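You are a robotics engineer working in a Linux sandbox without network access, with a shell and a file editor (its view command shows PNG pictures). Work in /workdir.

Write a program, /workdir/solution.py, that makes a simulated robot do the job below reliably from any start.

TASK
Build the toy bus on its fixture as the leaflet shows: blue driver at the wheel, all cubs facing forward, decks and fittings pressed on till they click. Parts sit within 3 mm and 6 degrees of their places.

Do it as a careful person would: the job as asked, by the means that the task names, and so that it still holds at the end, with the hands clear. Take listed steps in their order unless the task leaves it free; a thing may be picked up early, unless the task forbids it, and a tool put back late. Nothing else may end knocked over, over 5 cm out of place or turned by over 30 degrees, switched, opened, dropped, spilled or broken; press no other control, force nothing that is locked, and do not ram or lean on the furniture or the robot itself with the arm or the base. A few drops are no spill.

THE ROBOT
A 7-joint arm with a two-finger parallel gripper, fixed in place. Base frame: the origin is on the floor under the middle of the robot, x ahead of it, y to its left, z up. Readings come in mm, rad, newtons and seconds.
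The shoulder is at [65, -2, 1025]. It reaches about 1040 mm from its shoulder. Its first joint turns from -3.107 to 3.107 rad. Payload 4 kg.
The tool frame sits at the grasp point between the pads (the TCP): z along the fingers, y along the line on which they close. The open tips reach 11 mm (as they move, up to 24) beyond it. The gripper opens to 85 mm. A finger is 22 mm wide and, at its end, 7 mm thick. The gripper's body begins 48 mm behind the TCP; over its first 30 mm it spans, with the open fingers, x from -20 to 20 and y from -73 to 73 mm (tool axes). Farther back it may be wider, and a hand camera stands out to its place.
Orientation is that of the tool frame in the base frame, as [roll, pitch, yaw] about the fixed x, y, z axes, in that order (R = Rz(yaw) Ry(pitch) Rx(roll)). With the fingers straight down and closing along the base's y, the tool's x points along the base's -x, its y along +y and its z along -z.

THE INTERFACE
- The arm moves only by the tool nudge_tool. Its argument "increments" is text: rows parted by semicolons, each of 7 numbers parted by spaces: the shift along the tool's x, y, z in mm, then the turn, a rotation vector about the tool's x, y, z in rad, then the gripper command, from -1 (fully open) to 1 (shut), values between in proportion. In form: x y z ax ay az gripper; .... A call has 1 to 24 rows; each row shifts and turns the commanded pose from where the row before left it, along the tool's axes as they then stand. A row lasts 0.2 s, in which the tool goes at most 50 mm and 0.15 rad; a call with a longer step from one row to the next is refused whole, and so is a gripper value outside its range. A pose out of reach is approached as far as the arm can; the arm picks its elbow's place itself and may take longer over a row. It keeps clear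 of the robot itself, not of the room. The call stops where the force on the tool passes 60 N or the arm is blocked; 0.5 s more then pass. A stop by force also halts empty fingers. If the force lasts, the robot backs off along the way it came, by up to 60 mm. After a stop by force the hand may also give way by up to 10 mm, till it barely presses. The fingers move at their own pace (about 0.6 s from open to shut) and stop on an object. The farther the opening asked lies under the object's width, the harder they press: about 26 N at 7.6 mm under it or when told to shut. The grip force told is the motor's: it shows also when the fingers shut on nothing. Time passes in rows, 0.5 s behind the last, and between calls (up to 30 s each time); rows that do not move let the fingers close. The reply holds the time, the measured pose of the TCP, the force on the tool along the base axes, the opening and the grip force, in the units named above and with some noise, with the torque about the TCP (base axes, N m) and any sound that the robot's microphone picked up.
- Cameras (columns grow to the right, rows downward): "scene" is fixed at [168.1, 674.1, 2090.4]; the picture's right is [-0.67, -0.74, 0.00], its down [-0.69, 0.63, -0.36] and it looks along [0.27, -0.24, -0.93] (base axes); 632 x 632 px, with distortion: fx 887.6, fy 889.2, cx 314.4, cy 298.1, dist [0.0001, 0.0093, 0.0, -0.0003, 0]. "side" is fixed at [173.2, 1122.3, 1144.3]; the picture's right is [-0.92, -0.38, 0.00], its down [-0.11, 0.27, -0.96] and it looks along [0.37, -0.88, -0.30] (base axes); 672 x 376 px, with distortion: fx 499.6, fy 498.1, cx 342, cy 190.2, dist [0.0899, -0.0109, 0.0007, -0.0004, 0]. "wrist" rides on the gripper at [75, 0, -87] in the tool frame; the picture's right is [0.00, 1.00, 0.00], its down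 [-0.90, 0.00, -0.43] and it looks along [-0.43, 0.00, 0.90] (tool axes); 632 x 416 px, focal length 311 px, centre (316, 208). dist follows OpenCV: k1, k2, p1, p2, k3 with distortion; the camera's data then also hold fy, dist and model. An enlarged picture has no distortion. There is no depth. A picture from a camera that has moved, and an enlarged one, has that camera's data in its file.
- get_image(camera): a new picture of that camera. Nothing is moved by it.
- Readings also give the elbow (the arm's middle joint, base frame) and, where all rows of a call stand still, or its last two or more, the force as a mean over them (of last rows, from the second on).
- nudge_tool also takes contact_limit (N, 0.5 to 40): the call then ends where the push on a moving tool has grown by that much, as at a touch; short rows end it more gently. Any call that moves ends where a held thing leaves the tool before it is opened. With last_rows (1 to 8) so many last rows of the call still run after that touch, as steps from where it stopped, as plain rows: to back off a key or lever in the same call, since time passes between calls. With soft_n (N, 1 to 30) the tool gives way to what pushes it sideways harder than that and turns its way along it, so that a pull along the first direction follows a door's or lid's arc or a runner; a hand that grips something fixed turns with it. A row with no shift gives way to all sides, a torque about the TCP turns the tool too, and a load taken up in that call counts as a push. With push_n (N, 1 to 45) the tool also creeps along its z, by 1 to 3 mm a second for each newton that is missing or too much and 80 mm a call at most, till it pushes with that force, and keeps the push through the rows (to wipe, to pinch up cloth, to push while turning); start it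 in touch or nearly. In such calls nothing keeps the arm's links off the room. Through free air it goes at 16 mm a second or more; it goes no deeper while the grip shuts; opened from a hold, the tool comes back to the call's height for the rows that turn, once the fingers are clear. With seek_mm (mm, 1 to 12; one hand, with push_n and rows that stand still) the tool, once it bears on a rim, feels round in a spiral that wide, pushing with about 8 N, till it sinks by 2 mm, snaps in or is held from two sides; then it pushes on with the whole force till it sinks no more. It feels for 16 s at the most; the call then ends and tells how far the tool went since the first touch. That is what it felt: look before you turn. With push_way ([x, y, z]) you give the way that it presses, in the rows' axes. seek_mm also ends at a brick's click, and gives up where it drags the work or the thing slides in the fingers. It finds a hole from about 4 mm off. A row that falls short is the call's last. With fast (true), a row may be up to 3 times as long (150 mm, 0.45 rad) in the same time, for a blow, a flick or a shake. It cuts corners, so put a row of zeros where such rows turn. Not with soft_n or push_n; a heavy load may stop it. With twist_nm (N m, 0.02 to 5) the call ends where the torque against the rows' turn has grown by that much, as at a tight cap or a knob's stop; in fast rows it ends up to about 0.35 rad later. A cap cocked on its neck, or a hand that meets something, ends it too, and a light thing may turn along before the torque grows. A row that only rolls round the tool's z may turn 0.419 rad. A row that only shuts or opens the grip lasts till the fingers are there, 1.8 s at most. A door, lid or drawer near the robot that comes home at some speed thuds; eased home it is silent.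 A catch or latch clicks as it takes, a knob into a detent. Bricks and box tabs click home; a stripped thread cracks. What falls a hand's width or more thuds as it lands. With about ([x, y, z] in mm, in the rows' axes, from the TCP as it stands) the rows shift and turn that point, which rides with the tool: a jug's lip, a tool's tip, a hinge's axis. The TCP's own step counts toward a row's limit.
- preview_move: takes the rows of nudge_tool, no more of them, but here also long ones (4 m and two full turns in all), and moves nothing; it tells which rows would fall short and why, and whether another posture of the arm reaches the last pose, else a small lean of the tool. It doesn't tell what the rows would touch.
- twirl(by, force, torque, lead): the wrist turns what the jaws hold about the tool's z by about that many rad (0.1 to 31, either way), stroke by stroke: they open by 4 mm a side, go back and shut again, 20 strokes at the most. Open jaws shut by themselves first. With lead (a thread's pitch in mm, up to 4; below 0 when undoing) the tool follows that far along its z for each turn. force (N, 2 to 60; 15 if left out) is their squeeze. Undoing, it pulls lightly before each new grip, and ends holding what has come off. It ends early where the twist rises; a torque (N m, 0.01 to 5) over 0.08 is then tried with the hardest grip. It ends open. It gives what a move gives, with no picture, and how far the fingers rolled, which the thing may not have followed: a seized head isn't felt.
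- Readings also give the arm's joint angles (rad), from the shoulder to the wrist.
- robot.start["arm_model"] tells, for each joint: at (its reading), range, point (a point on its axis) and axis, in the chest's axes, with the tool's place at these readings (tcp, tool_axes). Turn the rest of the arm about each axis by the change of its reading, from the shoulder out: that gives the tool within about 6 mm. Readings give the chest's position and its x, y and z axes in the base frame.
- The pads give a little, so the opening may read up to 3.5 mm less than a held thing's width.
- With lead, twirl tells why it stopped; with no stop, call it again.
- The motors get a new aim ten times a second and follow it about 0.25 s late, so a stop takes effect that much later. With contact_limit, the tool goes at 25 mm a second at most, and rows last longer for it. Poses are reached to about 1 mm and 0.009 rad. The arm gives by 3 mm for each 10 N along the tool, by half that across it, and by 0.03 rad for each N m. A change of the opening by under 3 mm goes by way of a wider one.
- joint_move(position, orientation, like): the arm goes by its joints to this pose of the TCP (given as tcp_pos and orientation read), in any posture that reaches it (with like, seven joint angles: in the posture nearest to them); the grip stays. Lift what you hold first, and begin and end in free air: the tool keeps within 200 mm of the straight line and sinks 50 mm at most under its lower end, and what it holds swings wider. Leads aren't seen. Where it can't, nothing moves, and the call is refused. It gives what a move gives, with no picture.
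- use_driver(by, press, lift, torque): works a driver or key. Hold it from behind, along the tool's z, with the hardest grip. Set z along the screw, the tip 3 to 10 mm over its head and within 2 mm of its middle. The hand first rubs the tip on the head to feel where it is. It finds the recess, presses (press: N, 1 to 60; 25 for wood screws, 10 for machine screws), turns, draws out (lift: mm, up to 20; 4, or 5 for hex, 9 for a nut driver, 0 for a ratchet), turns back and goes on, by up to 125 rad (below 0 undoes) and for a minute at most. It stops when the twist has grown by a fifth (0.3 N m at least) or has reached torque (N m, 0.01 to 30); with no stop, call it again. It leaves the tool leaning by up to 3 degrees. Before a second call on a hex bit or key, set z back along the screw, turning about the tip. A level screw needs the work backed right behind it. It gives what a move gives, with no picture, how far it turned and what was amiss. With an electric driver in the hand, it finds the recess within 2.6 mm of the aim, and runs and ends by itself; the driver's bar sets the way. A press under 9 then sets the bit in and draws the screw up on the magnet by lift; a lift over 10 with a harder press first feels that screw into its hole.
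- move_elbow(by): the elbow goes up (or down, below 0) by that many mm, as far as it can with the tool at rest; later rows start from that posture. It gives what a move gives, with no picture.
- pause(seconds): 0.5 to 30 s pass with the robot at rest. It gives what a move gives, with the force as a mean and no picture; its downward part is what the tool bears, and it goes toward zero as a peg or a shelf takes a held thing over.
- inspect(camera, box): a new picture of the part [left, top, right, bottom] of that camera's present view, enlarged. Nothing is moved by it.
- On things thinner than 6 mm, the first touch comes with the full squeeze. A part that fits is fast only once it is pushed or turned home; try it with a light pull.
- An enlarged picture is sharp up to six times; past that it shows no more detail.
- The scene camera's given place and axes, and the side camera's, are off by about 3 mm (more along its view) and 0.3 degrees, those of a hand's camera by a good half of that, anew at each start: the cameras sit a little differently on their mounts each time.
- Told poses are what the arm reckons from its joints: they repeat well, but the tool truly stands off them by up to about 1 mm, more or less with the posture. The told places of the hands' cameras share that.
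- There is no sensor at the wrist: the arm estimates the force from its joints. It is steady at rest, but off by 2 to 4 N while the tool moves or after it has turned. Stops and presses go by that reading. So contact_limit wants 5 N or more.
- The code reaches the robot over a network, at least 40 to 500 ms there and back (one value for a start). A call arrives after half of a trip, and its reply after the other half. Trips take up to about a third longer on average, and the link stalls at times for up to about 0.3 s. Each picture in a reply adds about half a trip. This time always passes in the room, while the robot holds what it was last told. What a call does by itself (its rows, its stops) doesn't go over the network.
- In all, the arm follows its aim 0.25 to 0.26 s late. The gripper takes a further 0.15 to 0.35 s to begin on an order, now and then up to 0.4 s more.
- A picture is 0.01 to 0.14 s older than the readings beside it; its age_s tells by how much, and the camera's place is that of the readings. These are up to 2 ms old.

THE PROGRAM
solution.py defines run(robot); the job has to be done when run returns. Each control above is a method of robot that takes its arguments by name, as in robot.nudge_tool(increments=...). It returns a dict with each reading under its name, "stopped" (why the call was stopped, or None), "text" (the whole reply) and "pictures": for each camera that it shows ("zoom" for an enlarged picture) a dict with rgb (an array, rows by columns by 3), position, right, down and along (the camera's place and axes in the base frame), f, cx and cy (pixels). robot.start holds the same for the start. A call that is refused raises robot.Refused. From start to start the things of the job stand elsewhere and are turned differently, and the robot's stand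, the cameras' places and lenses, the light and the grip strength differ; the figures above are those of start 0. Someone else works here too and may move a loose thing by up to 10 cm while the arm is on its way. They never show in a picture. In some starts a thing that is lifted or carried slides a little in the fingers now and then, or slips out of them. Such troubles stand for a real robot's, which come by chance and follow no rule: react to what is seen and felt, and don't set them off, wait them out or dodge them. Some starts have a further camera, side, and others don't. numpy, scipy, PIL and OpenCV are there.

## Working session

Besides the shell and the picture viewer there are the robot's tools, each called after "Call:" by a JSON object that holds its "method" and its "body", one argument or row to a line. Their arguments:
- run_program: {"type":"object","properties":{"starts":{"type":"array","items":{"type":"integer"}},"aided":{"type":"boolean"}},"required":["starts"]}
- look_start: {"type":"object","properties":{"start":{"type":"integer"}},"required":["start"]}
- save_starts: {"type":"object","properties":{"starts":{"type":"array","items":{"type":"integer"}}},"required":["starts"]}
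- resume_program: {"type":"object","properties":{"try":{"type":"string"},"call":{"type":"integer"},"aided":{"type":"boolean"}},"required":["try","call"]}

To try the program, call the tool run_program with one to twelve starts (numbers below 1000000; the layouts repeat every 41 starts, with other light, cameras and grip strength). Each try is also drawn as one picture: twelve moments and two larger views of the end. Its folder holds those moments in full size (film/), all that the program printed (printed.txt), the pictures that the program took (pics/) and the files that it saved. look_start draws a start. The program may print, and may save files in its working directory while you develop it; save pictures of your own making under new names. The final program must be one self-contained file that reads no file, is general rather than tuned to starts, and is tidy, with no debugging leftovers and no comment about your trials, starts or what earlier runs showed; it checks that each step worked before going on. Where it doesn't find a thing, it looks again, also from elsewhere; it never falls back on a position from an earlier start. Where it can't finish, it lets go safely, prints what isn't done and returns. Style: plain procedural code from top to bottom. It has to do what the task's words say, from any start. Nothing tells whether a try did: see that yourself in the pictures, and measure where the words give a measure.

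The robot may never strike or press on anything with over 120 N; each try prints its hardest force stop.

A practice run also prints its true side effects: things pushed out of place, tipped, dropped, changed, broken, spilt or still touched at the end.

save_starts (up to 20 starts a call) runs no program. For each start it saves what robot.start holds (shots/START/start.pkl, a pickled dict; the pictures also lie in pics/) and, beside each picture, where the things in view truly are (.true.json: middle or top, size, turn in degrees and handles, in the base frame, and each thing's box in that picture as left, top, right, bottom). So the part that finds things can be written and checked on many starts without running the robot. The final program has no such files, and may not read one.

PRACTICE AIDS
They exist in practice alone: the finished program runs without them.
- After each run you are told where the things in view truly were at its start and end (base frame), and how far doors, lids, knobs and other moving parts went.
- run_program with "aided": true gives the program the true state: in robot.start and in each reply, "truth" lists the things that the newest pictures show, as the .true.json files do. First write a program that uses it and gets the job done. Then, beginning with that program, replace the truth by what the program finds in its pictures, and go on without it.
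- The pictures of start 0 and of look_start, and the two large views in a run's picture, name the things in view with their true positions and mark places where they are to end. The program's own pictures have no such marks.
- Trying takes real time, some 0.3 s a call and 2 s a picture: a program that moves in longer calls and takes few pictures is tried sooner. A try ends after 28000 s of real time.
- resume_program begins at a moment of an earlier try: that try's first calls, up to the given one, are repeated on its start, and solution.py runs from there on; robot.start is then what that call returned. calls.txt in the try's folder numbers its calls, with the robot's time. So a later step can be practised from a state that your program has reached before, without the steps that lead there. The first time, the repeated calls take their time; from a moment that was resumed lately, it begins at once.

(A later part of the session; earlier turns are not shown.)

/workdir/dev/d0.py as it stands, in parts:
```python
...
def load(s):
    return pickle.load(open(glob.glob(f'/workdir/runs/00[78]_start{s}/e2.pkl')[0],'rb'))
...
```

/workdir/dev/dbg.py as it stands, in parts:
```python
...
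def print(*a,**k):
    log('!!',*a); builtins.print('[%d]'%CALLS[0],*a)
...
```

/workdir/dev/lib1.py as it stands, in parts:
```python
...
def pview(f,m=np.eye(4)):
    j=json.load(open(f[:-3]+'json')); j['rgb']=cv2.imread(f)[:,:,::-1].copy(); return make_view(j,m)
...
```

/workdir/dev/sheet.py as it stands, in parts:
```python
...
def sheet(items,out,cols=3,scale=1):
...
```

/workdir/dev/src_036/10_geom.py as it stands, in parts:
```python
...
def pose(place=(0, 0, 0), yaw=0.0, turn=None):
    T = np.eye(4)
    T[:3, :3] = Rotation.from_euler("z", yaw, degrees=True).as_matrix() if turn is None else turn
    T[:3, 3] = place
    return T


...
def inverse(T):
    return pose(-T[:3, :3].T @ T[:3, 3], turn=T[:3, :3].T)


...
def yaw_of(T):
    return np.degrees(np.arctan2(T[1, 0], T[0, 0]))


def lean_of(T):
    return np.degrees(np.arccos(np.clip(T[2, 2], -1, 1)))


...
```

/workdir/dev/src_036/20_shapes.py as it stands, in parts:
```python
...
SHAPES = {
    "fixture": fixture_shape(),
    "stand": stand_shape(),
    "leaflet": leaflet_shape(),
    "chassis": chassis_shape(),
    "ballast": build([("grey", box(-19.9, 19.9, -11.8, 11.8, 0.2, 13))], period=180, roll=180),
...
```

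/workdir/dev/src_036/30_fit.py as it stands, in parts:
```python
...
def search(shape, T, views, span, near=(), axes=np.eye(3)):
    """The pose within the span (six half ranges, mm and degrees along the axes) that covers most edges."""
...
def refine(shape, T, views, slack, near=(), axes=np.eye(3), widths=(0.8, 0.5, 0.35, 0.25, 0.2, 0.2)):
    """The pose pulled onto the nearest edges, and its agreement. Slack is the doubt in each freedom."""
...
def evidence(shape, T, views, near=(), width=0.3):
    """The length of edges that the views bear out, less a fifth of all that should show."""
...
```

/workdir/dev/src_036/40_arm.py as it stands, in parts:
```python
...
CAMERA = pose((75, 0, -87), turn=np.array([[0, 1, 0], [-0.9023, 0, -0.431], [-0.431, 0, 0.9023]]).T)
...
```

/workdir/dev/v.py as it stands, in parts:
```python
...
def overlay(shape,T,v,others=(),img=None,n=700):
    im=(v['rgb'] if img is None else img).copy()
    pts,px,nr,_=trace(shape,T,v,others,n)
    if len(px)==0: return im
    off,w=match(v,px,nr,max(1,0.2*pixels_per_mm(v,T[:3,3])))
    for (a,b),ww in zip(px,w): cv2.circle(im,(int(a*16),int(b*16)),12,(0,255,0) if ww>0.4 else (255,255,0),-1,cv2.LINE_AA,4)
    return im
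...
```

Call:
{"method": "run_program", "body": {
  "starts": [29,30,31,32,33,34,35,36,37,38,39,40]
}}

```text
start 29: the program ran to its end; ended at 1400 s after 736 calls; force stops 0; side effects: none; picture: runs/036_start29/film.png
truly, at the start (base frame, mm): bus chassis middle [407.0, 270.0, 750.0], turned -96.0 degrees; ballast weight middle [323.0, -93.0, 746.0], turned 114.0 degrees; wheel set middle [415.0, -64.0, 763.0], turned -90.0 degrees; wheel set middle [415.0, -126.0, 763.0], turned -90.0 degrees; windscreen middle [267.0, 220.0, 755.0], turned -14.0 degrees; blue driver cub middle [566.0, 111.0, 761.0], turned 6.0 degrees; green passenger cub middle [585.0, 209.0, 761.0], turned -63.0 degrees; green passenger cub middle [650.0, 160.0, 761.0], turned 163.0 degrees; orange passenger cub middle [618.0, 60.0, 761.0], turned 82.0 degrees; orange passenger cub middle [584.0, -31.0, 761.0], turned 91.0 degrees; orange passenger cub middle [523.0, -139.0, 761.0], turned 3.0 degrees; lower deck middle [490.0, 394.0, 759.0], turned -93.0 degrees; steering wheel middle [417.0, 107.0, 748.0], turned -70.0 degrees; deck pillar middle [418.0, 47.0, 765.0], turned 108.0 degrees; deck pillar middle [625.0, 14.0, 765.0], turned -166.0 degrees; deck pillar middle [405.0, -206.0, 765.0], turned 178.0 degrees
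truly, at the end (base frame, mm): bus chassis middle [500.0, 140.0, 766.0], turned -90.0 degrees; ballast weight middle [501.0, 140.0, 770.0], turned -90.0 degrees; wheel set middle [500.0, 193.0, 771.0], turned 90.0 degrees; wheel set middle [501.0, 89.0, 771.0], turned 90.0 degrees; windscreen middle [501.0, 110.0, 859.0], turned 90.0 degrees; blue driver cub middle [501.0, 122.0, 803.0], turned 0.0 degrees; green passenger cub middle [500.0, 192.0, 803.0], turned 0.0 degrees; green passenger cub middle [500.0, 156.0, 803.0], turned 0.0 degrees; orange passenger cub middle [500.0, 195.0, 861.0], turned -1.0 degrees; orange passenger cub middle [501.0, 161.0, 861.0], turned 1.0 degrees; orange passenger cub middle [500.0, 128.0, 861.0], turned 0.0 degrees; lower deck middle [500.0, 140.0, 783.0], turned -90.0 degrees; steering wheel middle [501.0, 99.0, 802.0], turned -90.0 degrees; deck pillar middle [481.0, 216.0, 819.0], turned 79.0 degrees; deck pillar middle [519.0, 216.0, 819.0], turned -131.0 degrees; deck pillar middle [482.0, 96.0, 819.0], turned 175.0 degrees
The bus is built.

start 30: the program ran to its end; ended at 1480 s after 736 calls; force stops 0; side effects: none; picture: runs/036_start30/film.png
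truly, at the start (base frame, mm): bus chassis middle [646.0, 357.0, 750.0], turned -83.0 degrees; ballast weight middle [328.0, -1.0, 746.0], turned 151.0 degrees; wheel set middle [415.0, -64.0, 763.0], turned -90.0 degrees; wheel set middle [415.0, -126.0, 763.0], turned -90.0 degrees; windscreen middle [676.0, 127.0, 755.0], turned -180.0 degrees; blue driver cub middle [658.0, 206.0, 761.0], turned 165.0 degrees; green passenger cub middle [574.0, 156.0, 761.0], turned -128.0 degrees; green passenger cub middle [501.0, -22.0, 761.0], turned -56.0 degrees; orange passenger cub middle [623.0, 145.0, 761.0], turned -11.0 degrees; orange passenger cub middle [644.0, -71.0, 761.0], turned 102.0 degrees; orange passenger cub middle [580.0, -121.0, 761.0], turned 152.0 degrees; lower deck middle [425.0, 414.0, 759.0], turned 89.0 degrees; steering wheel middle [442.0, 259.0, 748.0], turned 133.0 degrees; deck pillar middle [587.0, 97.0, 765.0], turned 97.0 degrees; deck pillar middle [588.0, -46.0, 765.0], turned 87.0 degrees; deck pillar middle [652.0, 51.0, 765.0], turned -5.0 degrees
truly, at the end (base frame, mm): bus chassis middle [500.0, 140.0, 766.0], turned -90.0 degrees; ballast weight middle [501.0, 141.0, 770.0], turned -90.0 degrees; wheel set middle [500.0, 193.0, 771.0], turned 90.0 degrees; wheel set middle [501.0, 88.0, 771.0], turned 90.0 degrees; windscreen middle [501.0, 110.0, 859.0], turned -90.0 degrees; blue driver cub middle [500.0, 122.0, 803.0], turned 0.0 degrees; green passenger cub middle [500.0, 192.0, 803.0], turned -1.0 degrees; green passenger cub middle [500.0, 157.0, 803.0], turned 0.0 degrees; orange passenger cub middle [501.0, 194.0, 861.0], turned 0.0 degrees; orange passenger cub middle [500.0, 162.0, 861.0], turned 0.0 degrees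; orange passenger cub middle [500.0, 129.0, 861.0], turned 0.0 degrees; lower deck middle [500.0, 140.0, 783.0], turned -90.0 degrees; steering wheel middle [501.0, 99.0, 802.0], turned 150.0 degrees; deck pillar middle [481.0, 216.0, 819.0], turned 68.0 degrees; deck pillar middle [482.0, 96.0, 819.0], turned 59.0 degrees; deck pillar middle [519.0, 216.0, 819.0], turned 31.0 degrees
Setback: the lower deck has been moved
The bus is built.

start 31: the program ran to its end; ended at 1651 s after 795 calls; force stops 0; side effects: none; picture: runs/036_start31/film.png
truly, at the start (base frame, mm): bus chassis middle [379.0, 431.0, 750.0], turned -5.0 degrees; ballast weight middle [434.0, 203.0, 746.0], turned 30.0 degrees; wheel set middle [465.0, -14.0, 763.0], turned -90.0 degrees; wheel set middle [465.0, -76.0, 763.0], turned -90.0 degrees; windscreen middle [712.0, 299.0, 755.0], turned -33.0 degrees; blue driver cub middle [584.0, 346.0, 761.0], turned 87.0 degrees; green passenger cub middle [625.0, 189.0, 761.0], turned -172.0 degrees; green passenger cub middle [619.0, 116.0, 761.0], turned -75.0 degrees; orange passenger cub middle [692.0, 86.0, 761.0], turned -91.0 degrees; orange passenger cub middle [666.0, -4.0, 761.0], turned 76.0 degrees; orange passenger cub middle [719.0, -90.0, 761.0], turned -155.0 degrees; lower deck middle [525.0, 436.0, 759.0], turned 93.0 degrees; steering wheel middle [449.0, 127.0, 748.0], turned 67.0 degrees; deck pillar middle [574.0, -50.0, 765.0], turned -97.0 degrees; deck pillar middle [508.0, -160.0, 765.0], turned -160.0 degrees; deck pillar middle [697.0, 42.0, 765.0], turned 45.0 degrees
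truly, at the end (base frame, mm): bus chassis middle [551.0, 190.0, 766.0], turned -90.0 degrees; ballast weight middle [551.0, 190.0, 770.0], turned 90.0 degrees; wheel set middle [551.0, 242.0, 771.0], turned 90.0 degrees; wheel set middle [551.0, 139.0, 771.0], turned 90.0 degrees; windscreen middle [551.0, 160.0, 859.0], turned 90.0 degrees; blue driver cub middle [551.0, 171.0, 803.0], turned 1.0 degrees; green passenger cub middle [551.0, 207.0, 803.0], turned 0.0 degrees; green passenger cub middle [551.0, 242.0, 803.0], turned 1.0 degrees; orange passenger cub middle [551.0, 245.0, 861.0], turned 0.0 degrees; orange passenger cub middle [551.0, 212.0, 861.0], turned 0.0 degrees; orange passenger cub middle [550.0, 179.0, 861.0], turned 0.0 degrees; lower deck middle [551.0, 190.0, 783.0], turned -90.0 degrees; steering wheel middle [551.0, 149.0, 802.0], turned 31.0 degrees; deck pillar middle [532.0, 146.0, 819.0], turned -133.0 degrees; deck pillar middle [570.0, 146.0, 819.0], turned -98.0 degrees; deck pillar middle [531.0, 266.0, 819.0], turned 16.0 degrees
Setback: the arm was stopped in row 2: the held thing left the tool; the commanded pose is now the measured one
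Setback: the cub has been moved
The bus is built.

start 32: the program ran to its end; ended at 1405 s after 783 calls; force stops 0; side effects: none; picture: runs/036_start32/film.png
truly, at the start (base frame, mm): bus chassis middle [271.0, 536.0, 750.0], turned -116.0 degrees; ballast weight middle [257.0, 157.0, 746.0], turned -33.0 degrees; wheel set middle [365.0, 36.0, 763.0], turned -90.0 degrees; wheel set middle [365.0, -26.0, 763.0], turned -90.0 degrees; windscreen middle [306.0, 279.0, 755.0], turned 139.0 degrees; blue driver cub middle [580.0, 266.0, 761.0], turned -111.0 degrees; green passenger cub middle [538.0, 320.0, 761.0], turned 92.0 degrees; green passenger cub middle [516.0, 230.0, 761.0], turned -73.0 degrees; orange passenger cub middle [572.0, 48.0, 761.0], turned -163.0 degrees; orange passenger cub middle [620.0, 105.0, 761.0], turned -122.0 degrees; orange passenger cub middle [557.0, 95.0, 761.0], turned 33.0 degrees; lower deck middle [405.0, 561.0, 759.0], turned -109.0 degrees; steering wheel middle [389.0, 368.0, 748.0], turned -41.0 degrees; deck pillar middle [459.0, -79.0, 765.0], turned -144.0 degrees; deck pillar middle [540.0, 147.0, 765.0], turned -67.0 degrees; deck pillar middle [456.0, -20.0, 765.0], turned 148.0 degrees
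truly, at the end (base frame, mm): bus chassis middle [451.0, 240.0, 766.0], turned -90.0 degrees; ballast weight middle [451.0, 240.0, 770.0], turned 90.0 degrees; wheel set middle [451.0, 293.0, 771.0], turned -90.0 degrees; wheel set middle [451.0, 188.0, 771.0], turned 90.0 degrees; windscreen middle [451.0, 210.0, 859.0], turned 90.0 degrees; blue driver cub middle [450.0, 221.0, 803.0], turned 0.0 degrees; green passenger cub middle [450.0, 257.0, 803.0], turned 2.0 degrees; green passenger cub middle [450.0, 292.0, 803.0], turned 0.0 degrees; orange passenger cub middle [451.0, 228.0, 861.0], turned -1.0 degrees; orange passenger cub middle [451.0, 262.0, 861.0], turned 0.0 degrees; orange passenger cub middle [450.0, 294.0, 861.0], turned 0.0 degrees; lower deck middle [451.0, 240.0, 783.0], turned -90.0 degrees; steering wheel middle [451.0, 199.0, 802.0], turned 151.0 degrees; deck pillar middle [470.0, 196.0, 819.0], turned -105.0 degrees; deck pillar middle [469.0, 316.0, 819.0], turned -42.0 degrees; deck pillar middle [432.0, 196.0, 819.0], turned 147.0 degrees
The bus is built.

start 33: the program ran to its end; ended at 1823 s after 820 calls; force stops 0; side effects: none; picture: runs/036_start33/film.png
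truly, at the start (base frame, mm): bus chassis middle [333.0, 591.0, 750.0], turned 126.0 degrees; ballast weight middle [606.0, 331.0, 746.0], turned 98.0 degrees; wheel set middle [415.0, 136.0, 763.0], turned -90.0 degrees; wheel set middle [415.0, 74.0, 763.0], turned -90.0 degrees; windscreen middle [323.0, 412.0, 755.0], turned -15.0 degrees; blue driver cub middle [575.0, 385.0, 761.0], turned -152.0 degrees; green passenger cub middle [673.0, 328.0, 761.0], turned 8.0 degrees; green passenger cub middle [655.0, 242.0, 761.0], turned 31.0 degrees; orange passenger cub middle [578.0, 161.0, 761.0], turned 165.0 degrees; orange passenger cub middle [585.0, 103.0, 761.0], turned 111.0 degrees; orange passenger cub middle [473.0, 192.0, 761.0], turned 105.0 degrees; lower deck middle [469.0, 712.0, 759.0], turned -106.0 degrees; steering wheel middle [396.0, 263.0, 748.0], turned -117.0 degrees; deck pillar middle [374.0, 323.0, 765.0], turned 8.0 degrees; deck pillar middle [573.0, -16.0, 765.0], turned 166.0 degrees; deck pillar middle [671.0, 101.0, 765.0], turned -97.0 degrees
truly, at the end (base frame, mm): bus chassis middle [500.0, 340.0, 766.0], turned -90.0 degrees; ballast weight middle [499.0, 339.0, 770.0], turned 90.0 degrees; wheel set middle [500.0, 391.0, 771.0], turned -90.0 degrees; wheel set middle [499.0, 288.0, 771.0], turned -90.0 degrees; windscreen middle [499.0, 308.0, 859.0], turned 90.0 degrees; blue driver cub middle [499.0, 321.0, 803.0], turned -2.0 degrees; green passenger cub middle [500.0, 356.0, 803.0], turned -1.0 degrees; green passenger cub middle [500.0, 391.0, 803.0], turned 2.0 degrees; orange passenger cub middle [499.0, 361.0, 861.0], turned 0.0 degrees; orange passenger cub middle [499.0, 327.0, 861.0], turned 1.0 degrees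; orange passenger cub middle [500.0, 393.0, 861.0], turned 0.0 degrees; lower deck middle [500.0, 340.0, 783.0], turned -90.0 degrees; steering wheel middle [500.0, 299.0, 802.0], turned 150.0 degrees; deck pillar middle [481.0, 416.0, 819.0], turned 42.0 degrees; deck pillar middle [519.0, 296.0, 819.0], turned -165.0 degrees; deck pillar middle [481.0, 296.0, 819.0], turned -15.0 degrees
Setback: the arm was stopped in row 13: the held thing left the tool; the commanded pose is now the measured one
Setback: the arm was stopped in row 1: the held thing left the tool; the commanded pose is now the measured one
The bus is built.

start 34: the program ran to its end; ended at 815 s after 449 calls; force stops 0; side effects: none; picture: runs/036_start34/film.png
truly, at the start (base frame, mm): bus chassis middle [356.0, 273.0, 750.0], turned -90.0 degrees; ballast weight middle [413.0, 471.0, 746.0], turned -76.0 degrees; wheel set middle [465.0, -14.0, 763.0], turned -90.0 degrees; wheel set middle [465.0, -76.0, 763.0], turned -90.0 degrees; windscreen middle [428.0, 210.0, 755.0], turned 101.0 degrees; blue driver cub middle [720.0, 328.0, 761.0], turned -37.0 degrees; green passenger cub middle [691.0, 272.0, 761.0], turned 104.0 degrees; green passenger cub middle [676.0, 98.0, 761.0], turned 0.0 degrees; orange passenger cub middle [553.0, -9.0, 761.0], turned 108.0 degrees; orange passenger cub middle [675.0, 34.0, 761.0], turned 151.0 degrees; orange passenger cub middle [701.0, -58.0, 761.0], turned -98.0 degrees; lower deck middle [550.0, 436.0, 759.0], turned -122.0 degrees; steering wheel middle [492.0, 294.0, 748.0], turned -31.0 degrees; deck pillar middle [595.0, 314.0, 765.0], turned -24.0 degrees; deck pillar middle [445.0, 115.0, 765.0], turned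 121.0 degrees; deck pillar middle [674.0, 166.0, 765.0], turned 174.0 degrees
truly, at the end (base frame, mm): bus chassis middle [551.0, 190.0, 766.0], turned -90.0 degrees; ballast weight middle [550.0, 191.0, 770.0], turned -90.0 degrees; wheel set middle [550.0, 242.0, 771.0], turned 90.0 degrees; wheel set middle [551.0, 138.0, 771.0], turned 90.0 degrees; windscreen middle [428.0, 210.0, 755.0], turned 101.0 degrees; blue driver cub middle [720.0, 328.0, 761.0], turned -37.0 degrees; green passenger cub middle [691.0, 272.0, 761.0], turned 104.0 degrees; green passenger cub middle [676.0, 98.0, 761.0], turned 0.0 degrees; orange passenger cub middle [553.0, -9.0, 761.0], turned 108.0 degrees; orange passenger cub middle [675.0, 34.0, 761.0], turned 151.0 degrees; orange passenger cub middle [701.0, -58.0, 761.0], turned -98.0 degrees; lower deck middle [417.0, 306.0, 759.0], turned -90.0 degrees; steering wheel middle [492.0, 294.0, 748.0], turned -31.0 degrees; deck pillar middle [595.0, 314.0, 765.0], turned -24.0 degrees; deck pillar middle [445.0, 115.0, 765.0], turned 121.0 degrees; deck pillar middle [674.0, 166.0, 765.0], turned 174.0 degrees
Setback: the lower deck doesn't go into its place
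Setback: the lower deck doesn't go into its place
Setback: the lower deck doesn't go into its place
Setback: the lower deck doesn't go into its place
Setback: the lower deck doesn't go into its place
Setback: the lower deck doesn't go into its place
Not done: lower deck, steering wheel, cub, cub, cub, bonnet, flower, pillar, pillar, pillar, pillar, upper deck, windscreen, cub, cub, cub, the last check

start 35: the program ran to its end; ended at 2026 s after 961 calls; force stops 0; side effects: none; picture: runs/036_start35/film.png
truly, at the start (base frame, mm): bus chassis middle [430.0, 433.0, 750.0], turned -144.0 degrees; ballast weight middle [506.0, 168.0, 746.0], turned 155.0 degrees; wheel set middle [515.0, -64.0, 763.0], turned -90.0 degrees; wheel set middle [515.0, -126.0, 763.0], turned -90.0 degrees; windscreen middle [737.0, 435.0, 755.0], turned -51.0 degrees; blue driver cub middle [668.0, 198.0, 761.0], turned -5.0 degrees; green passenger cub middle [712.0, 170.0, 761.0], turned 9.0 degrees; green passenger cub middle [731.0, 30.0, 761.0], turned -114.0 degrees; orange passenger cub middle [698.0, -18.0, 761.0], turned -159.0 degrees; orange passenger cub middle [634.0, -3.0, 761.0], turned -23.0 degrees; orange passenger cub middle [618.0, -140.0, 761.0], turned -149.0 degrees; lower deck middle [583.0, 430.0, 759.0], turned 72.0 degrees; steering wheel middle [446.0, 309.0, 748.0], turned 127.0 degrees; deck pillar middle [631.0, -198.0, 765.0], turned 92.0 degrees; deck pillar middle [680.0, -109.0, 765.0], turned 121.0 degrees; deck pillar middle [734.0, -95.0, 765.0], turned 144.0 degrees
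truly, at the end (base frame, mm): bus chassis middle [601.0, 140.0, 766.0], turned -90.0 degrees; ballast weight middle [601.0, 141.0, 770.0], turned -90.0 degrees; wheel set middle [601.0, 192.0, 771.0], turned 90.0 degrees; wheel set middle [601.0, 88.0, 771.0], turned 91.0 degrees; windscreen middle [601.0, 109.0, 859.0], turned -90.0 degrees; blue driver cub middle [601.0, 121.0, 803.0], turned 0.0 degrees; green passenger cub middle [600.0, 192.0, 803.0], turned 1.0 degrees; green passenger cub middle [601.0, 157.0, 803.0], turned 1.0 degrees; orange passenger cub middle [601.0, 162.0, 861.0], turned 0.0 degrees; orange passenger cub middle [600.0, 195.0, 861.0], turned 0.0 degrees; orange passenger cub middle [601.0, 129.0, 861.0], turned -1.0 degrees; lower deck middle [601.0, 140.0, 783.0], turned -90.0 degrees; steering wheel middle [601.0, 99.0, 802.0], turned 30.0 degrees; deck pillar middle [582.0, 96.0, 819.0], turned 92.0 degrees; deck pillar middle [581.0, 216.0, 819.0], turned 93.0 degrees; deck pillar middle [619.0, 216.0, 819.0], turned 173.0 degrees
Setback: the cub isn't where it was
Setback: the arm was stopped in row 1: the held thing left the tool; the commanded pose is now the measured one
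Setback: the arm didn't get to its goal
Setback: the arm didn't get to its goal
Setback: the arm didn't get to its goal
The bus is built.

start 36: the program ran to its end; ended at 1498 s after 789 calls; force stops 0; side effects: none; picture: runs/036_start36/film.png
truly, at the start (base frame, mm): bus chassis middle [455.0, 553.0, 750.0], turned -121.0 degrees; ballast weight middle [655.0, 365.0, 746.0], turned -3.0 degrees; wheel set middle [515.0, 36.0, 763.0], turned -90.0 degrees; wheel set middle [515.0, -26.0, 763.0], turned -90.0 degrees; windscreen middle [524.0, 341.0, 755.0], turned 78.0 degrees; blue driver cub middle [667.0, 456.0, 761.0], turned 178.0 degrees; green passenger cub middle [675.0, 190.0, 761.0], turned 47.0 degrees; green passenger cub middle [722.0, 308.0, 761.0], turned -128.0 degrees; orange passenger cub middle [767.0, 176.0, 761.0], turned 40.0 degrees; orange passenger cub middle [663.0, -15.0, 761.0], turned -20.0 degrees; orange passenger cub middle [623.0, 88.0, 761.0], turned -29.0 degrees; lower deck middle [566.0, 526.0, 759.0], turned -88.0 degrees; steering wheel middle [475.0, 257.0, 748.0], turned 153.0 degrees; deck pillar middle [532.0, -120.0, 765.0], turned -17.0 degrees; deck pillar middle [595.0, 10.0, 765.0], turned 68.0 degrees; deck pillar middle [665.0, 319.0, 765.0], turned -136.0 degrees
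truly, at the end (base frame, mm): bus chassis middle [601.0, 240.0, 766.0], turned -90.0 degrees; ballast weight middle [600.0, 240.0, 770.0], turned -90.0 degrees; wheel set middle [601.0, 293.0, 771.0], turned -90.0 degrees; wheel set middle [600.0, 188.0, 771.0], turned 91.0 degrees; windscreen middle [601.0, 209.0, 859.0], turned -90.0 degrees; blue driver cub middle [601.0, 222.0, 803.0], turned 1.0 degrees; green passenger cub middle [600.0, 292.0, 803.0], turned 0.0 degrees; green passenger cub middle [600.0, 257.0, 803.0], turned 1.0 degrees; orange passenger cub middle [600.0, 262.0, 861.0], turned 0.0 degrees; orange passenger cub middle [601.0, 229.0, 861.0], turned 0.0 degrees; orange passenger cub middle [601.0, 295.0, 861.0], turned 0.0 degrees; lower deck middle [601.0, 240.0, 783.0], turned -90.0 degrees; steering wheel middle [601.0, 199.0, 802.0], turned 149.0 degrees; deck pillar middle [620.0, 196.0, 819.0], turned 14.0 degrees; deck pillar middle [582.0, 196.0, 819.0], turned 41.0 degrees; deck pillar middle [581.0, 316.0, 819.0], turned 119.0 degrees
The bus is built.

start 37: the program ran to its end; ended at 1698 s after 862 calls; force stops 0; side effects: none; picture: runs/036_start37/film.png
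truly, at the start (base frame, mm): bus chassis middle [347.0, 521.0, 750.0], turned -89.0 degrees; ballast weight middle [246.0, 428.0, 746.0], turned -111.0 degrees; wheel set middle [365.0, 36.0, 763.0], turned -90.0 degrees; wheel set middle [365.0, -26.0, 763.0], turned -90.0 degrees; windscreen middle [359.0, 194.0, 755.0], turned 93.0 degrees; blue driver cub middle [553.0, 222.0, 761.0], turned 127.0 degrees; green passenger cub middle [614.0, 140.0, 761.0], turned -34.0 degrees; green passenger cub middle [611.0, 236.0, 761.0], turned -63.0 degrees; orange passenger cub middle [529.0, 139.0, 761.0], turned -29.0 degrees; orange passenger cub middle [479.0, 93.0, 761.0], turned -46.0 degrees; orange passenger cub middle [527.0, -8.0, 761.0], turned -174.0 degrees; lower deck middle [427.0, 497.0, 759.0], turned -91.0 degrees; steering wheel middle [377.0, 246.0, 748.0], turned 19.0 degrees; deck pillar middle [604.0, -10.0, 765.0], turned 15.0 degrees; deck pillar middle [551.0, 68.0, 765.0], turned 162.0 degrees; deck pillar middle [415.0, 118.0, 765.0], turned 174.0 degrees
truly, at the end (base frame, mm): bus chassis middle [450.0, 240.0, 766.0], turned -90.0 degrees; ballast weight middle [450.0, 240.0, 770.0], turned -90.0 degrees; wheel set middle [449.0, 292.0, 771.0], turned -90.0 degrees; wheel set middle [450.0, 188.0, 771.0], turned 91.0 degrees; windscreen middle [450.0, 210.0, 859.0], turned 90.0 degrees; blue driver cub middle [451.0, 221.0, 803.0], turned 0.0 degrees; green passenger cub middle [450.0, 257.0, 803.0], turned 0.0 degrees; green passenger cub middle [450.0, 292.0, 803.0], turned 0.0 degrees; orange passenger cub middle [450.0, 262.0, 861.0], turned 1.0 degrees; orange passenger cub middle [450.0, 295.0, 861.0], turned 1.0 degrees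; orange passenger cub middle [451.0, 229.0, 861.0], turned 0.0 degrees; lower deck middle [450.0, 240.0, 783.0], turned -90.0 degrees; steering wheel middle [450.0, 199.0, 802.0], turned 30.0 degrees; deck pillar middle [431.0, 196.0, 819.0], turned -15.0 degrees; deck pillar middle [469.0, 316.0, 819.0], turned -170.0 degrees; deck pillar middle [431.0, 316.0, 819.0], turned -125.0 degrees
Setback: the arm was stopped in row 12: the held thing left the tool; the commanded pose is now the measured one
Setback: the arm was stopped in row 2: the held thing left the tool; the commanded pose is now the measured one
The bus is built.

start 38: the program ran to its end; ended at 1405 s after 740 calls; force stops 0; side effects: none; picture: runs/036_start38/film.png
truly, at the start (base frame, mm): bus chassis middle [411.0, 535.0, 750.0], turned -57.0 degrees; ballast weight middle [686.0, 299.0, 746.0], turned -147.0 degrees; wheel set middle [465.0, 36.0, 763.0], turned -90.0 degrees; wheel set middle [465.0, -26.0, 763.0], turned -90.0 degrees; windscreen middle [738.0, 218.0, 755.0], turned 22.0 degrees; blue driver cub middle [612.0, 268.0, 761.0], turned -121.0 degrees; green passenger cub middle [659.0, 195.0, 761.0], turned 10.0 degrees; green passenger cub middle [600.0, 9.0, 761.0], turned 148.0 degrees; orange passenger cub middle [612.0, 125.0, 761.0], turned -55.0 degrees; orange passenger cub middle [677.0, 116.0, 761.0], turned 130.0 degrees; orange passenger cub middle [677.0, 11.0, 761.0], turned 175.0 degrees; lower deck middle [572.0, 478.0, 759.0], turned -112.0 degrees; steering wheel middle [407.0, 212.0, 748.0], turned -79.0 degrees; deck pillar middle [490.0, 363.0, 765.0], turned -162.0 degrees; deck pillar middle [612.0, 198.0, 765.0],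 turned 129.0 degrees; deck pillar middle [742.0, 88.0, 765.0], turned -82.0 degrees
truly, at the end (base frame, mm): bus chassis middle [550.0, 240.0, 766.0], turned -90.0 degrees; ballast weight middle [550.0, 241.0, 770.0], turned -90.0 degrees; wheel set middle [549.0, 292.0, 771.0], turned -90.0 degrees; wheel set middle [550.0, 188.0, 771.0], turned 90.0 degrees; windscreen middle [551.0, 210.0, 859.0], turned 90.0 degrees; blue driver cub middle [550.0, 222.0, 803.0], turned 0.0 degrees; green passenger cub middle [550.0, 291.0, 803.0], turned 1.0 degrees; green passenger cub middle [550.0, 256.0, 803.0], turned 0.0 degrees; orange passenger cub middle [550.0, 262.0, 861.0], turned 1.0 degrees; orange passenger cub middle [549.0, 294.0, 861.0], turned 1.0 degrees; orange passenger cub middle [550.0, 229.0, 861.0], turned 0.0 degrees; lower deck middle [550.0, 240.0, 783.0], turned -90.0 degrees; steering wheel middle [551.0, 199.0, 802.0], turned -91.0 degrees; deck pillar middle [569.0, 316.0, 819.0], turned -131.0 degrees; deck pillar middle [531.0, 316.0, 819.0], turned -142.0 degrees; deck pillar middle [570.0, 196.0, 819.0], turned -50.0 degrees
The bus is built.

start 39: the program ran to its end; ended at 1479 s after 727 calls; force stops 0; side effects: none; picture: runs/036_start39/film.png
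truly, at the start (base frame, mm): bus chassis middle [391.0, 576.0, 750.0], turned -23.0 degrees; ballast weight middle [472.0, 271.0, 746.0], turned 83.0 degrees; wheel set middle [465.0, 86.0, 763.0], turned -90.0 degrees; wheel set middle [465.0, 24.0, 763.0], turned -90.0 degrees; windscreen middle [432.0, 218.0, 755.0], turned -126.0 degrees; blue driver cub middle [638.0, 351.0, 761.0], turned -82.0 degrees; green passenger cub middle [656.0, 267.0, 761.0], turned 130.0 degrees; green passenger cub middle [649.0, 203.0, 761.0], turned -88.0 degrees; orange passenger cub middle [643.0, 155.0, 761.0], turned -51.0 degrees; orange passenger cub middle [561.0, 145.0, 761.0], turned 71.0 degrees; orange passenger cub middle [632.0, 102.0, 761.0], turned 107.0 degrees; lower deck middle [537.0, 523.0, 759.0], turned -93.0 degrees; steering wheel middle [420.0, 442.0, 748.0], turned 84.0 degrees; deck pillar middle [609.0, 399.0, 765.0], turned 97.0 degrees; deck pillar middle [418.0, 148.0, 765.0], turned 165.0 degrees; deck pillar middle [648.0, -24.0, 765.0], turned -145.0 degrees
truly, at the end (base frame, mm): bus chassis middle [550.0, 290.0, 766.0], turned -90.0 degrees; ballast weight middle [550.0, 290.0, 770.0], turned 90.0 degrees; wheel set middle [551.0, 342.0, 771.0], turned -90.0 degrees; wheel set middle [550.0, 238.0, 771.0], turned -90.0 degrees; windscreen middle [550.0, 259.0, 859.0], turned -90.0 degrees; blue driver cub middle [550.0, 271.0, 803.0], turned 1.0 degrees; green passenger cub middle [550.0, 341.0, 803.0], turned 0.0 degrees; green passenger cub middle [550.0, 307.0, 803.0], turned 1.0 degrees; orange passenger cub middle [550.0, 311.0, 861.0], turned 0.0 degrees; orange passenger cub middle [550.0, 344.0, 861.0], turned 1.0 degrees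; orange passenger cub middle [551.0, 278.0, 861.0], turned 2.0 degrees; lower deck middle [550.0, 290.0, 783.0], turned -90.0 degrees; steering wheel middle [550.0, 249.0, 802.0], turned 31.0 degrees; deck pillar middle [531.0, 366.0, 819.0], turned 103.0 degrees; deck pillar middle [569.0, 366.0, 819.0], turned 160.0 degrees; deck pillar middle [569.0, 246.0, 819.0], turned -116.0 degrees
The bus is built.

start 40: the program ran to its end; ended at 1802 s after 932 calls; force stops 0; side effects: none; picture: runs/036_start40/film.png
truly, at the start (base frame, mm): bus chassis middle [461.0, 541.0, 750.0], turned -80.0 degrees; ballast weight middle [715.0, 241.0, 746.0], turned -51.0 degrees; wheel set middle [515.0, -14.0, 763.0], turned -90.0 degrees; wheel set middle [515.0, -76.0, 763.0], turned -90.0 degrees; windscreen middle [532.0, 169.0, 755.0], turned -110.0 degrees; blue driver cub middle [733.0, 298.0, 761.0], turned 133.0 degrees; green passenger cub middle [680.0, 171.0, 761.0], turned 104.0 degrees; green passenger cub middle [670.0, 74.0, 761.0], turned -123.0 degrees; orange passenger cub middle [735.0, 74.0, 761.0], turned -150.0 degrees; orange passenger cub middle [601.0, -9.0, 761.0], turned -4.0 degrees; orange passenger cub middle [737.0, -77.0, 761.0], turned -29.0 degrees; lower deck middle [586.0, 473.0, 759.0], turned -114.0 degrees; steering wheel middle [469.0, 177.0, 748.0], turned -169.0 degrees; deck pillar middle [517.0, 114.0, 765.0], turned -12.0 degrees; deck pillar middle [758.0, 182.0, 765.0], turned -138.0 degrees; deck pillar middle [507.0, 65.0, 765.0], turned -12.0 degrees
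truly, at the end (base frame, mm): bus chassis middle [601.0, 190.0, 766.0], turned -90.0 degrees; ballast weight middle [601.0, 190.0, 770.0], turned -90.0 degrees; wheel set middle [601.0, 242.0, 771.0], turned 90.0 degrees; wheel set middle [602.0, 139.0, 771.0], turned 90.0 degrees; windscreen middle [601.0, 160.0, 859.0], turned -90.0 degrees; blue driver cub middle [601.0, 171.0, 803.0], turned 0.0 degrees; green passenger cub middle [601.0, 207.0, 803.0], turned 1.0 degrees; green passenger cub middle [600.0, 242.0, 803.0], turned 1.0 degrees; orange passenger cub middle [601.0, 245.0, 861.0], turned 0.0 degrees; orange passenger cub middle [600.0, 212.0, 861.0], turned -1.0 degrees; orange passenger cub middle [601.0, 179.0, 861.0], turned 0.0 degrees; lower deck middle [601.0, 190.0, 783.0], turned -90.0 degrees; steering wheel middle [601.0, 149.0, 802.0], turned 150.0 degrees; deck pillar middle [581.0, 266.0, 819.0], turned -44.0 degrees; deck pillar middle [582.0, 146.0, 819.0], turned -170.0 degrees; deck pillar middle [619.0, 266.0, 819.0], turned 20.0 degrees
Setback: the arm was stopped in row 1: the held thing left the tool; the commanded pose is now the measured one
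Setback: the arm was stopped in row 12: the held thing left the tool; the commanded pose is now the measured one
Setback: the arm was stopped in row 2: the held thing left the tool; the commanded pose is now the measured one
Setback: the arm was stopped in row 22: the held thing left the tool; the commanded pose is now the measured one
The bus is built.
```

View /workdir/runs/036_start34/film.png

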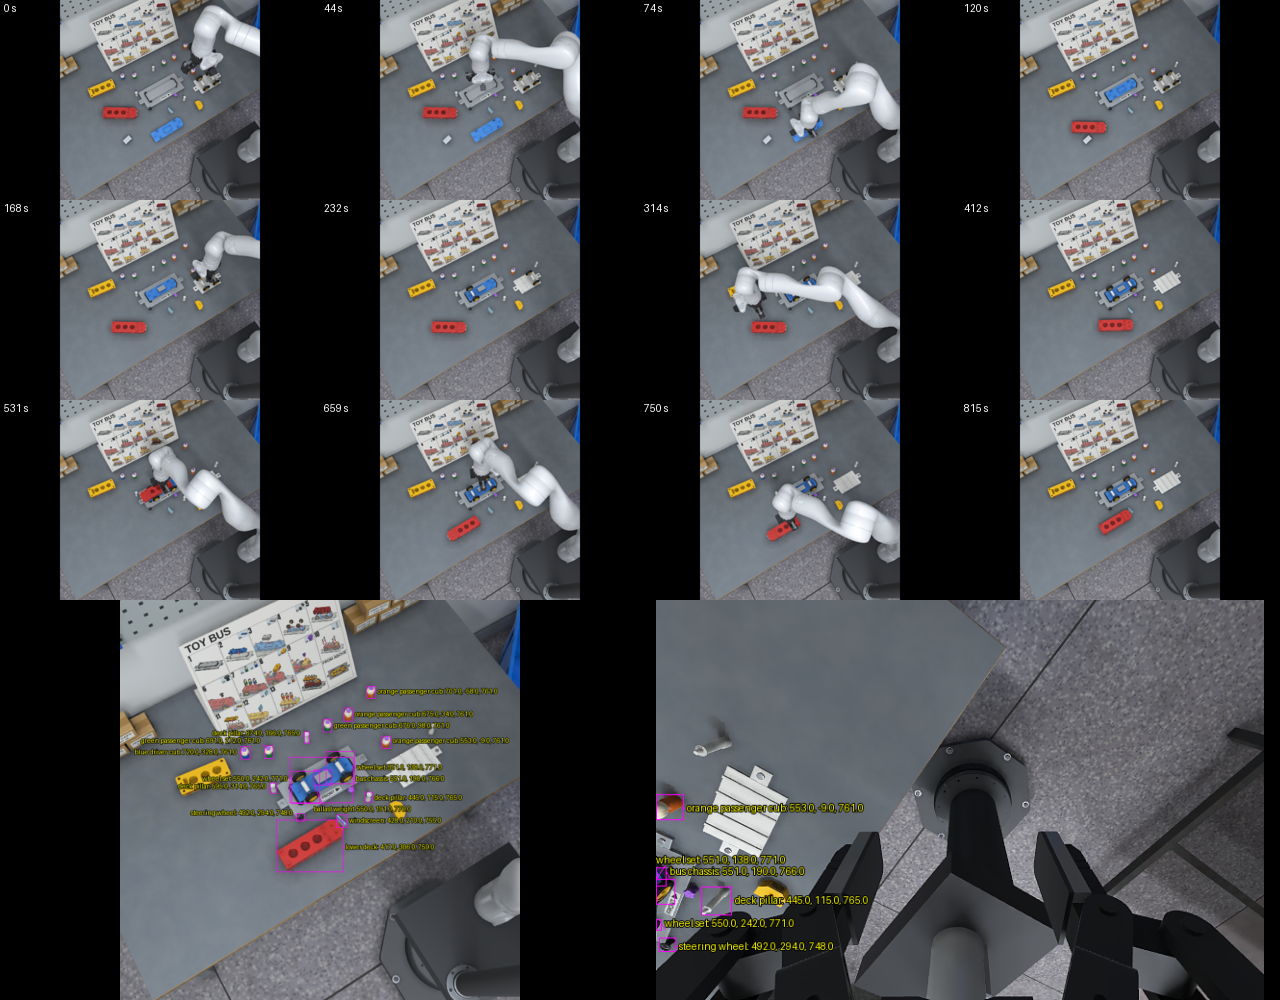

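```bash
cd /workdir; cp solution.py dev/final_036.py; ls runs/036_start34 runs/036_start34/film; ls runs/036_start34/pics | grep png | tr '\n' ' '; sed -n 160,260p runs/036_start34/calls.txt | cut -c1-100 | tr '\n' ';'
```

```text
runs/036_start34:
calls.txt
film
film.png
pics
printed.txt
solution.py

runs/036_start34/film:
00_0s.png
01_44s.png
02_74s.png
03_120s.png
04_168s.png
05_232s.png
06_314s.png
07_412s.png
08_531s.png
09_659s.png
10_750s.png
11_815s.png
000_scene.png 000_side.png 000_wrist.png 005_scene.png 006_zoom.png 007_zoom.png 008_zoom.png 009_zoom.png 010_zoom.png 011_zoom.png 012_zoom.png 013_zoom.png 014_zoom.png 020_zoom.png 023_zoom.png 026_zoom.png 029_zoom.png 031_zoom.png 034_zoom.png 040_zoom.png 044_scene.png 049_zoom.png 055_zoom.png 058_zoom.png 067_zoom.png 073_zoom.png 077_zoom.png 081_zoom.png 086_scene.png 092_zoom.png 098_zoom.png 101_zoom.png 111_zoom.png 115_zoom.png 118_zoom.png 123_zoom.png 126_scene.png 129_zoom.png 135_zoom.png 140_zoom.png 150_zoom.png 153_zoom.png 157_zoom.png 161_zoom.png 164_scene.png 167_zoom.png 172_zoom.png 177_zoom.png 185_zoom.png 188_zoom.png 192_zoom.png 194_zoom.png 197_zoom.png 201_zoom.png 204_zoom.png 207_zoom.png 212_scene.png 216_zoom.png 222_zoom.png 225_zoom.png 230_zoom.png 244_zoom.png 248_zoom.png 251_zoom.png 254_zoom.png 258_zoom.png 262_zoom.png 265_scene.png 269_zoom.png 274_zoom.png 277_zoom.png 285_zoom.png 298_zoom.png 302_zoom.png 305_zoom.png 308_zoom.png 312_zoom.png 316_zoom.png 319_scene.png 323_zoom.png 328_zoom.png 331_zoom.png 339_zoom.png 349_zoom.png 353_zoom.png 356_zoom.png 359_zoom.png 362_zoom.png 365_zoom.png 368_scene.png 372_zoom.png 377_zoom.png 380_zoom.png 387_zoom.png 398_zoom.png 401_zoom.png 404_zoom.png 407_zoom.png 411_zoom.png 415_zoom.png 418_scene.png 422_zoom.png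 427_zoom.png 430_zoom.png 434_zoom.png 447_zoom.png 450_zoom.png 453_zoom.png 456_zoom.png 459_zoom.png 462_zoom.png 466_scene.png 470_zoom.png 475_zoom.png 478_zoom.png 482_zoom.png 160 274.5 s nudge_tool;161 274.5 s inspect;162 279.0 s nudge_tool;163 279.1 s inspect;164 280.9 s move_elbow;165 281.9 s nudge_tool;166 282.0 s inspect;167 287.6 s nudge_tool;168 288.4 s nudge_tool;169 288.5 s inspect;170 290.9 s move_elbow;171 293.3 s nudge_tool;172 293.4 s inspect;173 298.8 s nudge_tool;174 299.6 s nudge_tool;175 299.7 s inspect;176 313.5 s move_elbow;177 319.1 s nudge_tool;178 320.5 s nudge_tool;179 320.6 s get_image;180 321.8 s nudge_tool;181 328.0 s nudge_tool;182 330.3 s nudge_tool;183 330.4 s inspect;184 331.5 s nudge_tool;185 335.1 s nudge_tool;186 336.3 s nudge_tool;187 337.5 s pause;188 337.6 s inspect;189 338.6 s nudge_tool;190 344.1 s nudge_tool;191 344.1 s inspect;192 347.6 s nudge_tool;193 349.9 s nudge_tool;194 351.1 s move_elbow;195 352.4 s nudge_tool;196 352.6 s inspect;197 356.0 s nudge_tool;198 357.0 s nudge_tool;199 358.0 s nudge_tool;200 360.4 s nudge_tool;201 361.4 s nudge_tool;202 367.0 s nudge_tool;203 371.1 s nudge_tool;204 372.3 s nudge_tool;205 373.3 s nudge_tool;206 374.4 s move_elbow;207 376.6 s nudge_tool;208 376.7 s inspect;209 378.0 s move_elbow;210 383.5 s nudge_tool;211 384.3 s nudge_tool;212 384.4 s inspect;213 386.6 s move_elbow;214 387.6 s nudge_tool;215 387.7 s inspect;216 393.2 s nudge_tool;217 394.0 s nudge_tool;218 394.1 s inspect;219 396.0 s move_elbow;220 397.8 s nudge_tool;221 397.9 s inspect;222 399.2 s move_elbow;223 404.6 s nudge_tool;224 405.4 s nudge_tool;225 405.5 s inspect;226 407.3 s move_elbow;227 412.3 s nudge_tool;228 412.4 s get_image;229 413.2 s nudge_tool;230 414.1 s move_elbow;231 419.3 s nudge_tool;232 419.4 s inspect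;233 420.5 s nudge_tool;234 424.1 s nudge_tool;235 425.3 s nudge_tool;236 426.5 s pause;237 426.6 s inspect;238 427.6 s nudge_tool;239 433.1 s nudge_tool;240 433.1 s inspect;241 436.5 s nudge_tool;242 437.5 s nudge_tool;243 438.3 s nudge_tool;244 440.7 s nudge_tool;245 442.2 s move_elbow;246 443.6 s nudge_tool;247 443.6 s inspect;248 446.9 s nudge_tool;249 447.8 s nudge_tool;250 448.6 s nudge_tool;251 451.1 s nudge_tool;252 452.1 s nudge_tool;253 457.6 s nudge_tool;254 461.4 s nudge_tool;255 462.6 s nudge_tool;256 463.6 s nudge_tool;257 464.7 s move_elbow;258 466.9 s nudge_tool;259 467.0 s inspect;260 468.3 s move_elbow;
```

```bash
cd /workdir && cat > dev/t5.py <<'E'
exec(open('/workdir/dev/lib1.py').read())
it=[]
for n in (192,194,197,201,216,222,225,230,274,277,285,331):
    f='/workdir/runs/036_start34/pics/%03d_zoom.png'%n; j=json.load(open(f[:-3]+'json'))
    v=pview(f); tool=v['told']@inverse(CAMERA); print(n,tool[:3,3],'lean %.1f yaw %.1f'%(180-lean_of(tool),yaw_of(tool)))
    it.append((str(n),v['rgb']))
sheet(it,'/workdir/dev/m1.png',3,0.8)
E
python3 dev/t5.py
```

```text
192 [549.16 189.69 869.82] lean 0.6 yaw -68.5
194 [549.34 190.24 870.37] lean 0.7 yaw 66.4
197 [549.3  190.08 870.26] lean 0.7 yaw 66.4
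201 [549.63 189.84 869.91] lean 0.6 yaw -113.5
216 [478.06 462.78 807.09] lean 0.6 yaw 57.3
222 [477.7  462.04 772.69] lean 0.6 yaw 57.7
225 [549.88 190.53 828.84] lean 0.6 yaw -90.0
230 [549.59 189.44 828.48] lean 0.7 yaw -90.1
274 [418.04 342.34 772.5 ] lean 0.6 yaw 59.9
277 [549.75 188.81 828.04] lean 0.6 yaw -90.1
285 [549.23 188.58 827.58] lean 0.6 yaw -90.2
331 [550.45 190.02 829.18] lean 0.6 yaw -89.6
```

View /workdir/dev/m1.png

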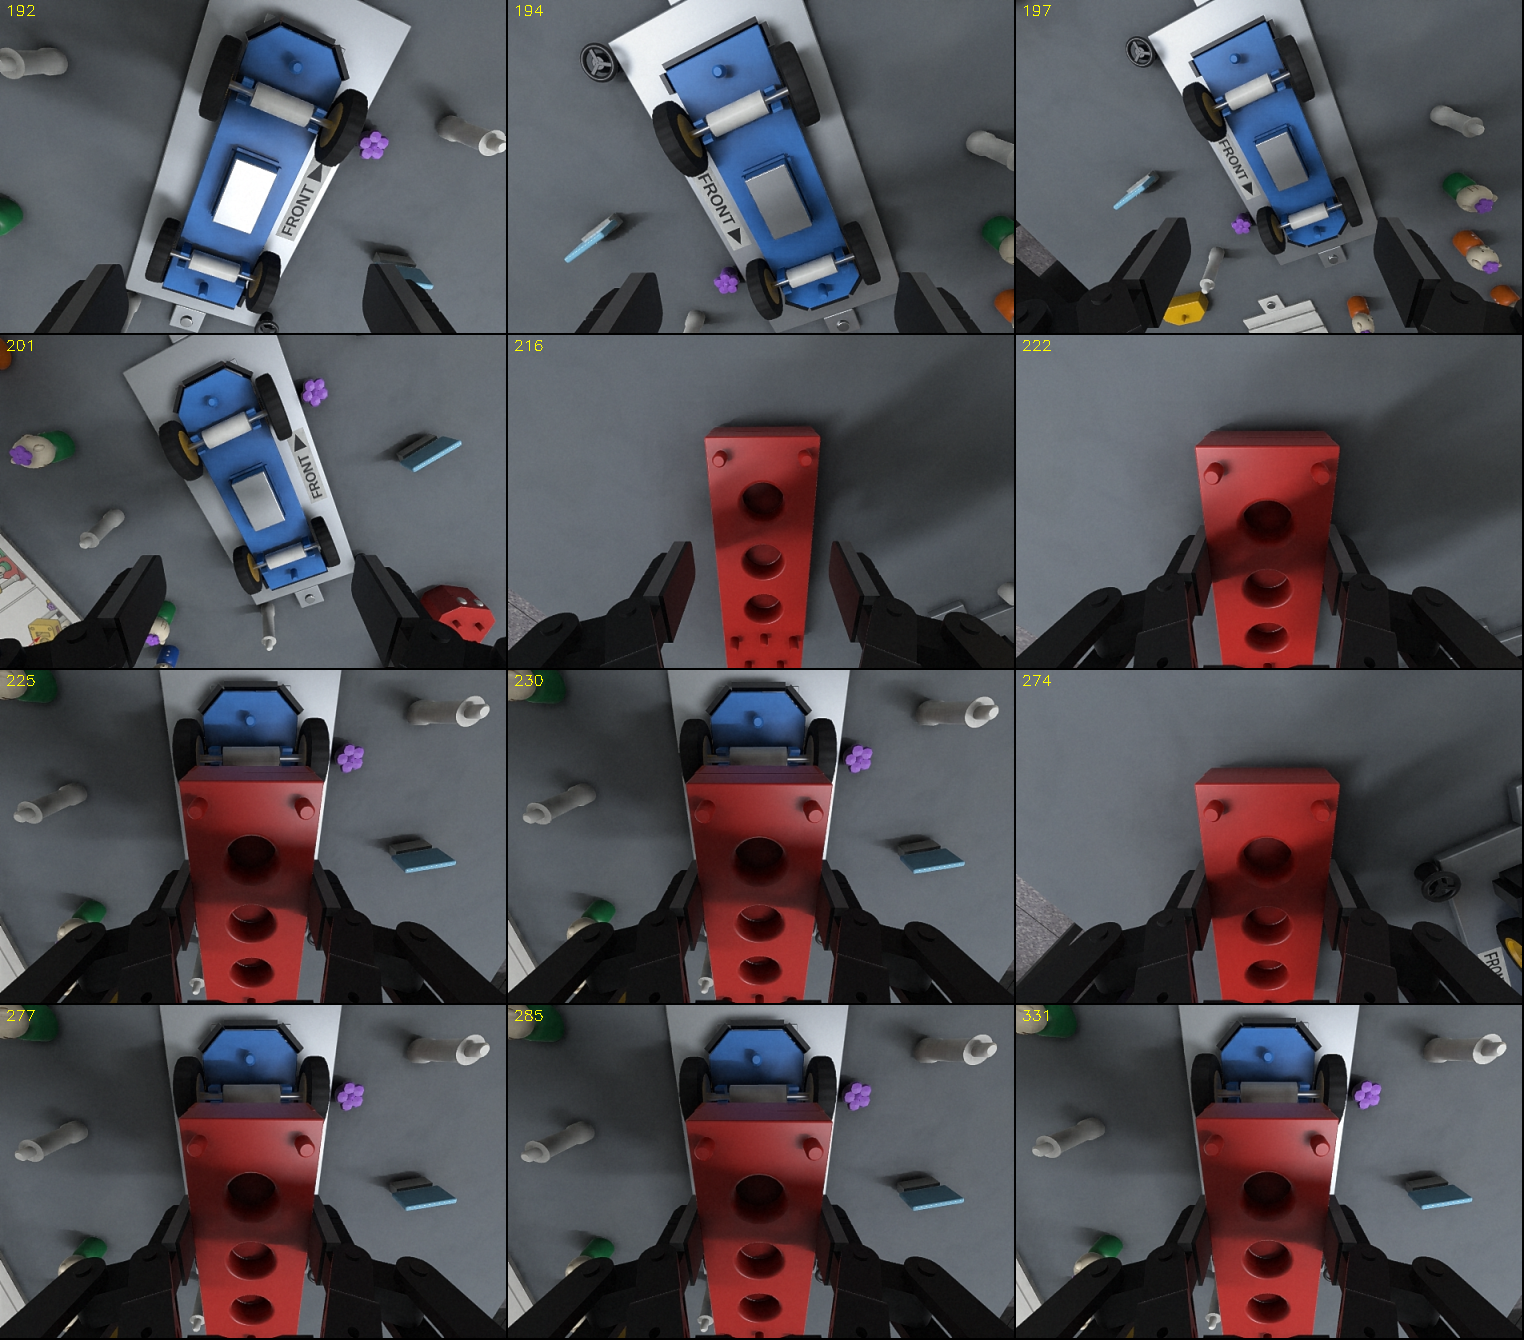

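```bash
cd /workdir && cat > dev/t6.py <<'E'
exec(open('/workdir/dev/lib1.py').read())
P=lambda n: pview('/workdir/runs/036_start34/pics/%03d_zoom.png'%n)
it=[]
s=SHAPES['lower deck']
for ns,xy,yaw in (((204,207),(477.7,462),-122.3),((258,262),(418,342),-120),((312,316),None,None),((362,365),None,None)):
    vs=[P(n) for n in ns]
    for v in vs:
        tool=v['told']@inverse(CAMERA); print(tool[:3,3],'lean %.1f yaw %.1f'%(180-lean_of(tool),yaw_of(tool)))
    if xy:
        for y in (yaw,yaw+180):
            T=search(s,pose((*xy,740),y),vs,(6,6,2,0,0,10)); T,a=refine(s,T,vs,(3,3,1.5,0,0,8))
            print(ns,y,T[:3,3],yaw_of(T),a,evidence(s,T,vs))
            it+=[('%d %.0f'%(n,y),overlay(s,T,v)) for n,v in zip(ns,vs)]
    else: it+=[(str(n),v['rgb']) for n,v in zip(ns,vs)]
sheet(it,'/workdir/dev/m1.png',4,0.7)
E
python3 dev/t6.py
```

```text
[548.69 435.97 863.26] lean 0.6 yaw -93.1
[548.34 436.3  863.16] lean 0.6 yaw 86.8
(204, 207) -122.3 [480.98 462.31 741.69] -122.3913166515073 0.2520031781069556 109.51597952964534
(204, 207) 57.7 [479.41 460.37 740.99] 57.560032074124045 0.29292643058776674 189.16363343362406
[416.7  342.55 864.26] lean 0.6 yaw 89.0
[417.13 342.76 863.55] lean 0.6 yaw -90.8
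(258, 262) -120 [418.35 344.06 736.7 ] -120.25348019857405 0.32654048583457496 201.45984024463894
(258, 262) 60 [417.77 343.02 736.71] 59.793438195688374 0.4166029500028413 346.4205474499661
[416.5  342.97 863.73] lean 0.6 yaw 89.0
[416.84 342.77 863.69] lean 0.6 yaw -90.9
[416.42 342.98 863.21] lean 0.6 yaw 88.9
[416.83 343.05 863.37] lean 0.6 yaw -90.9
```

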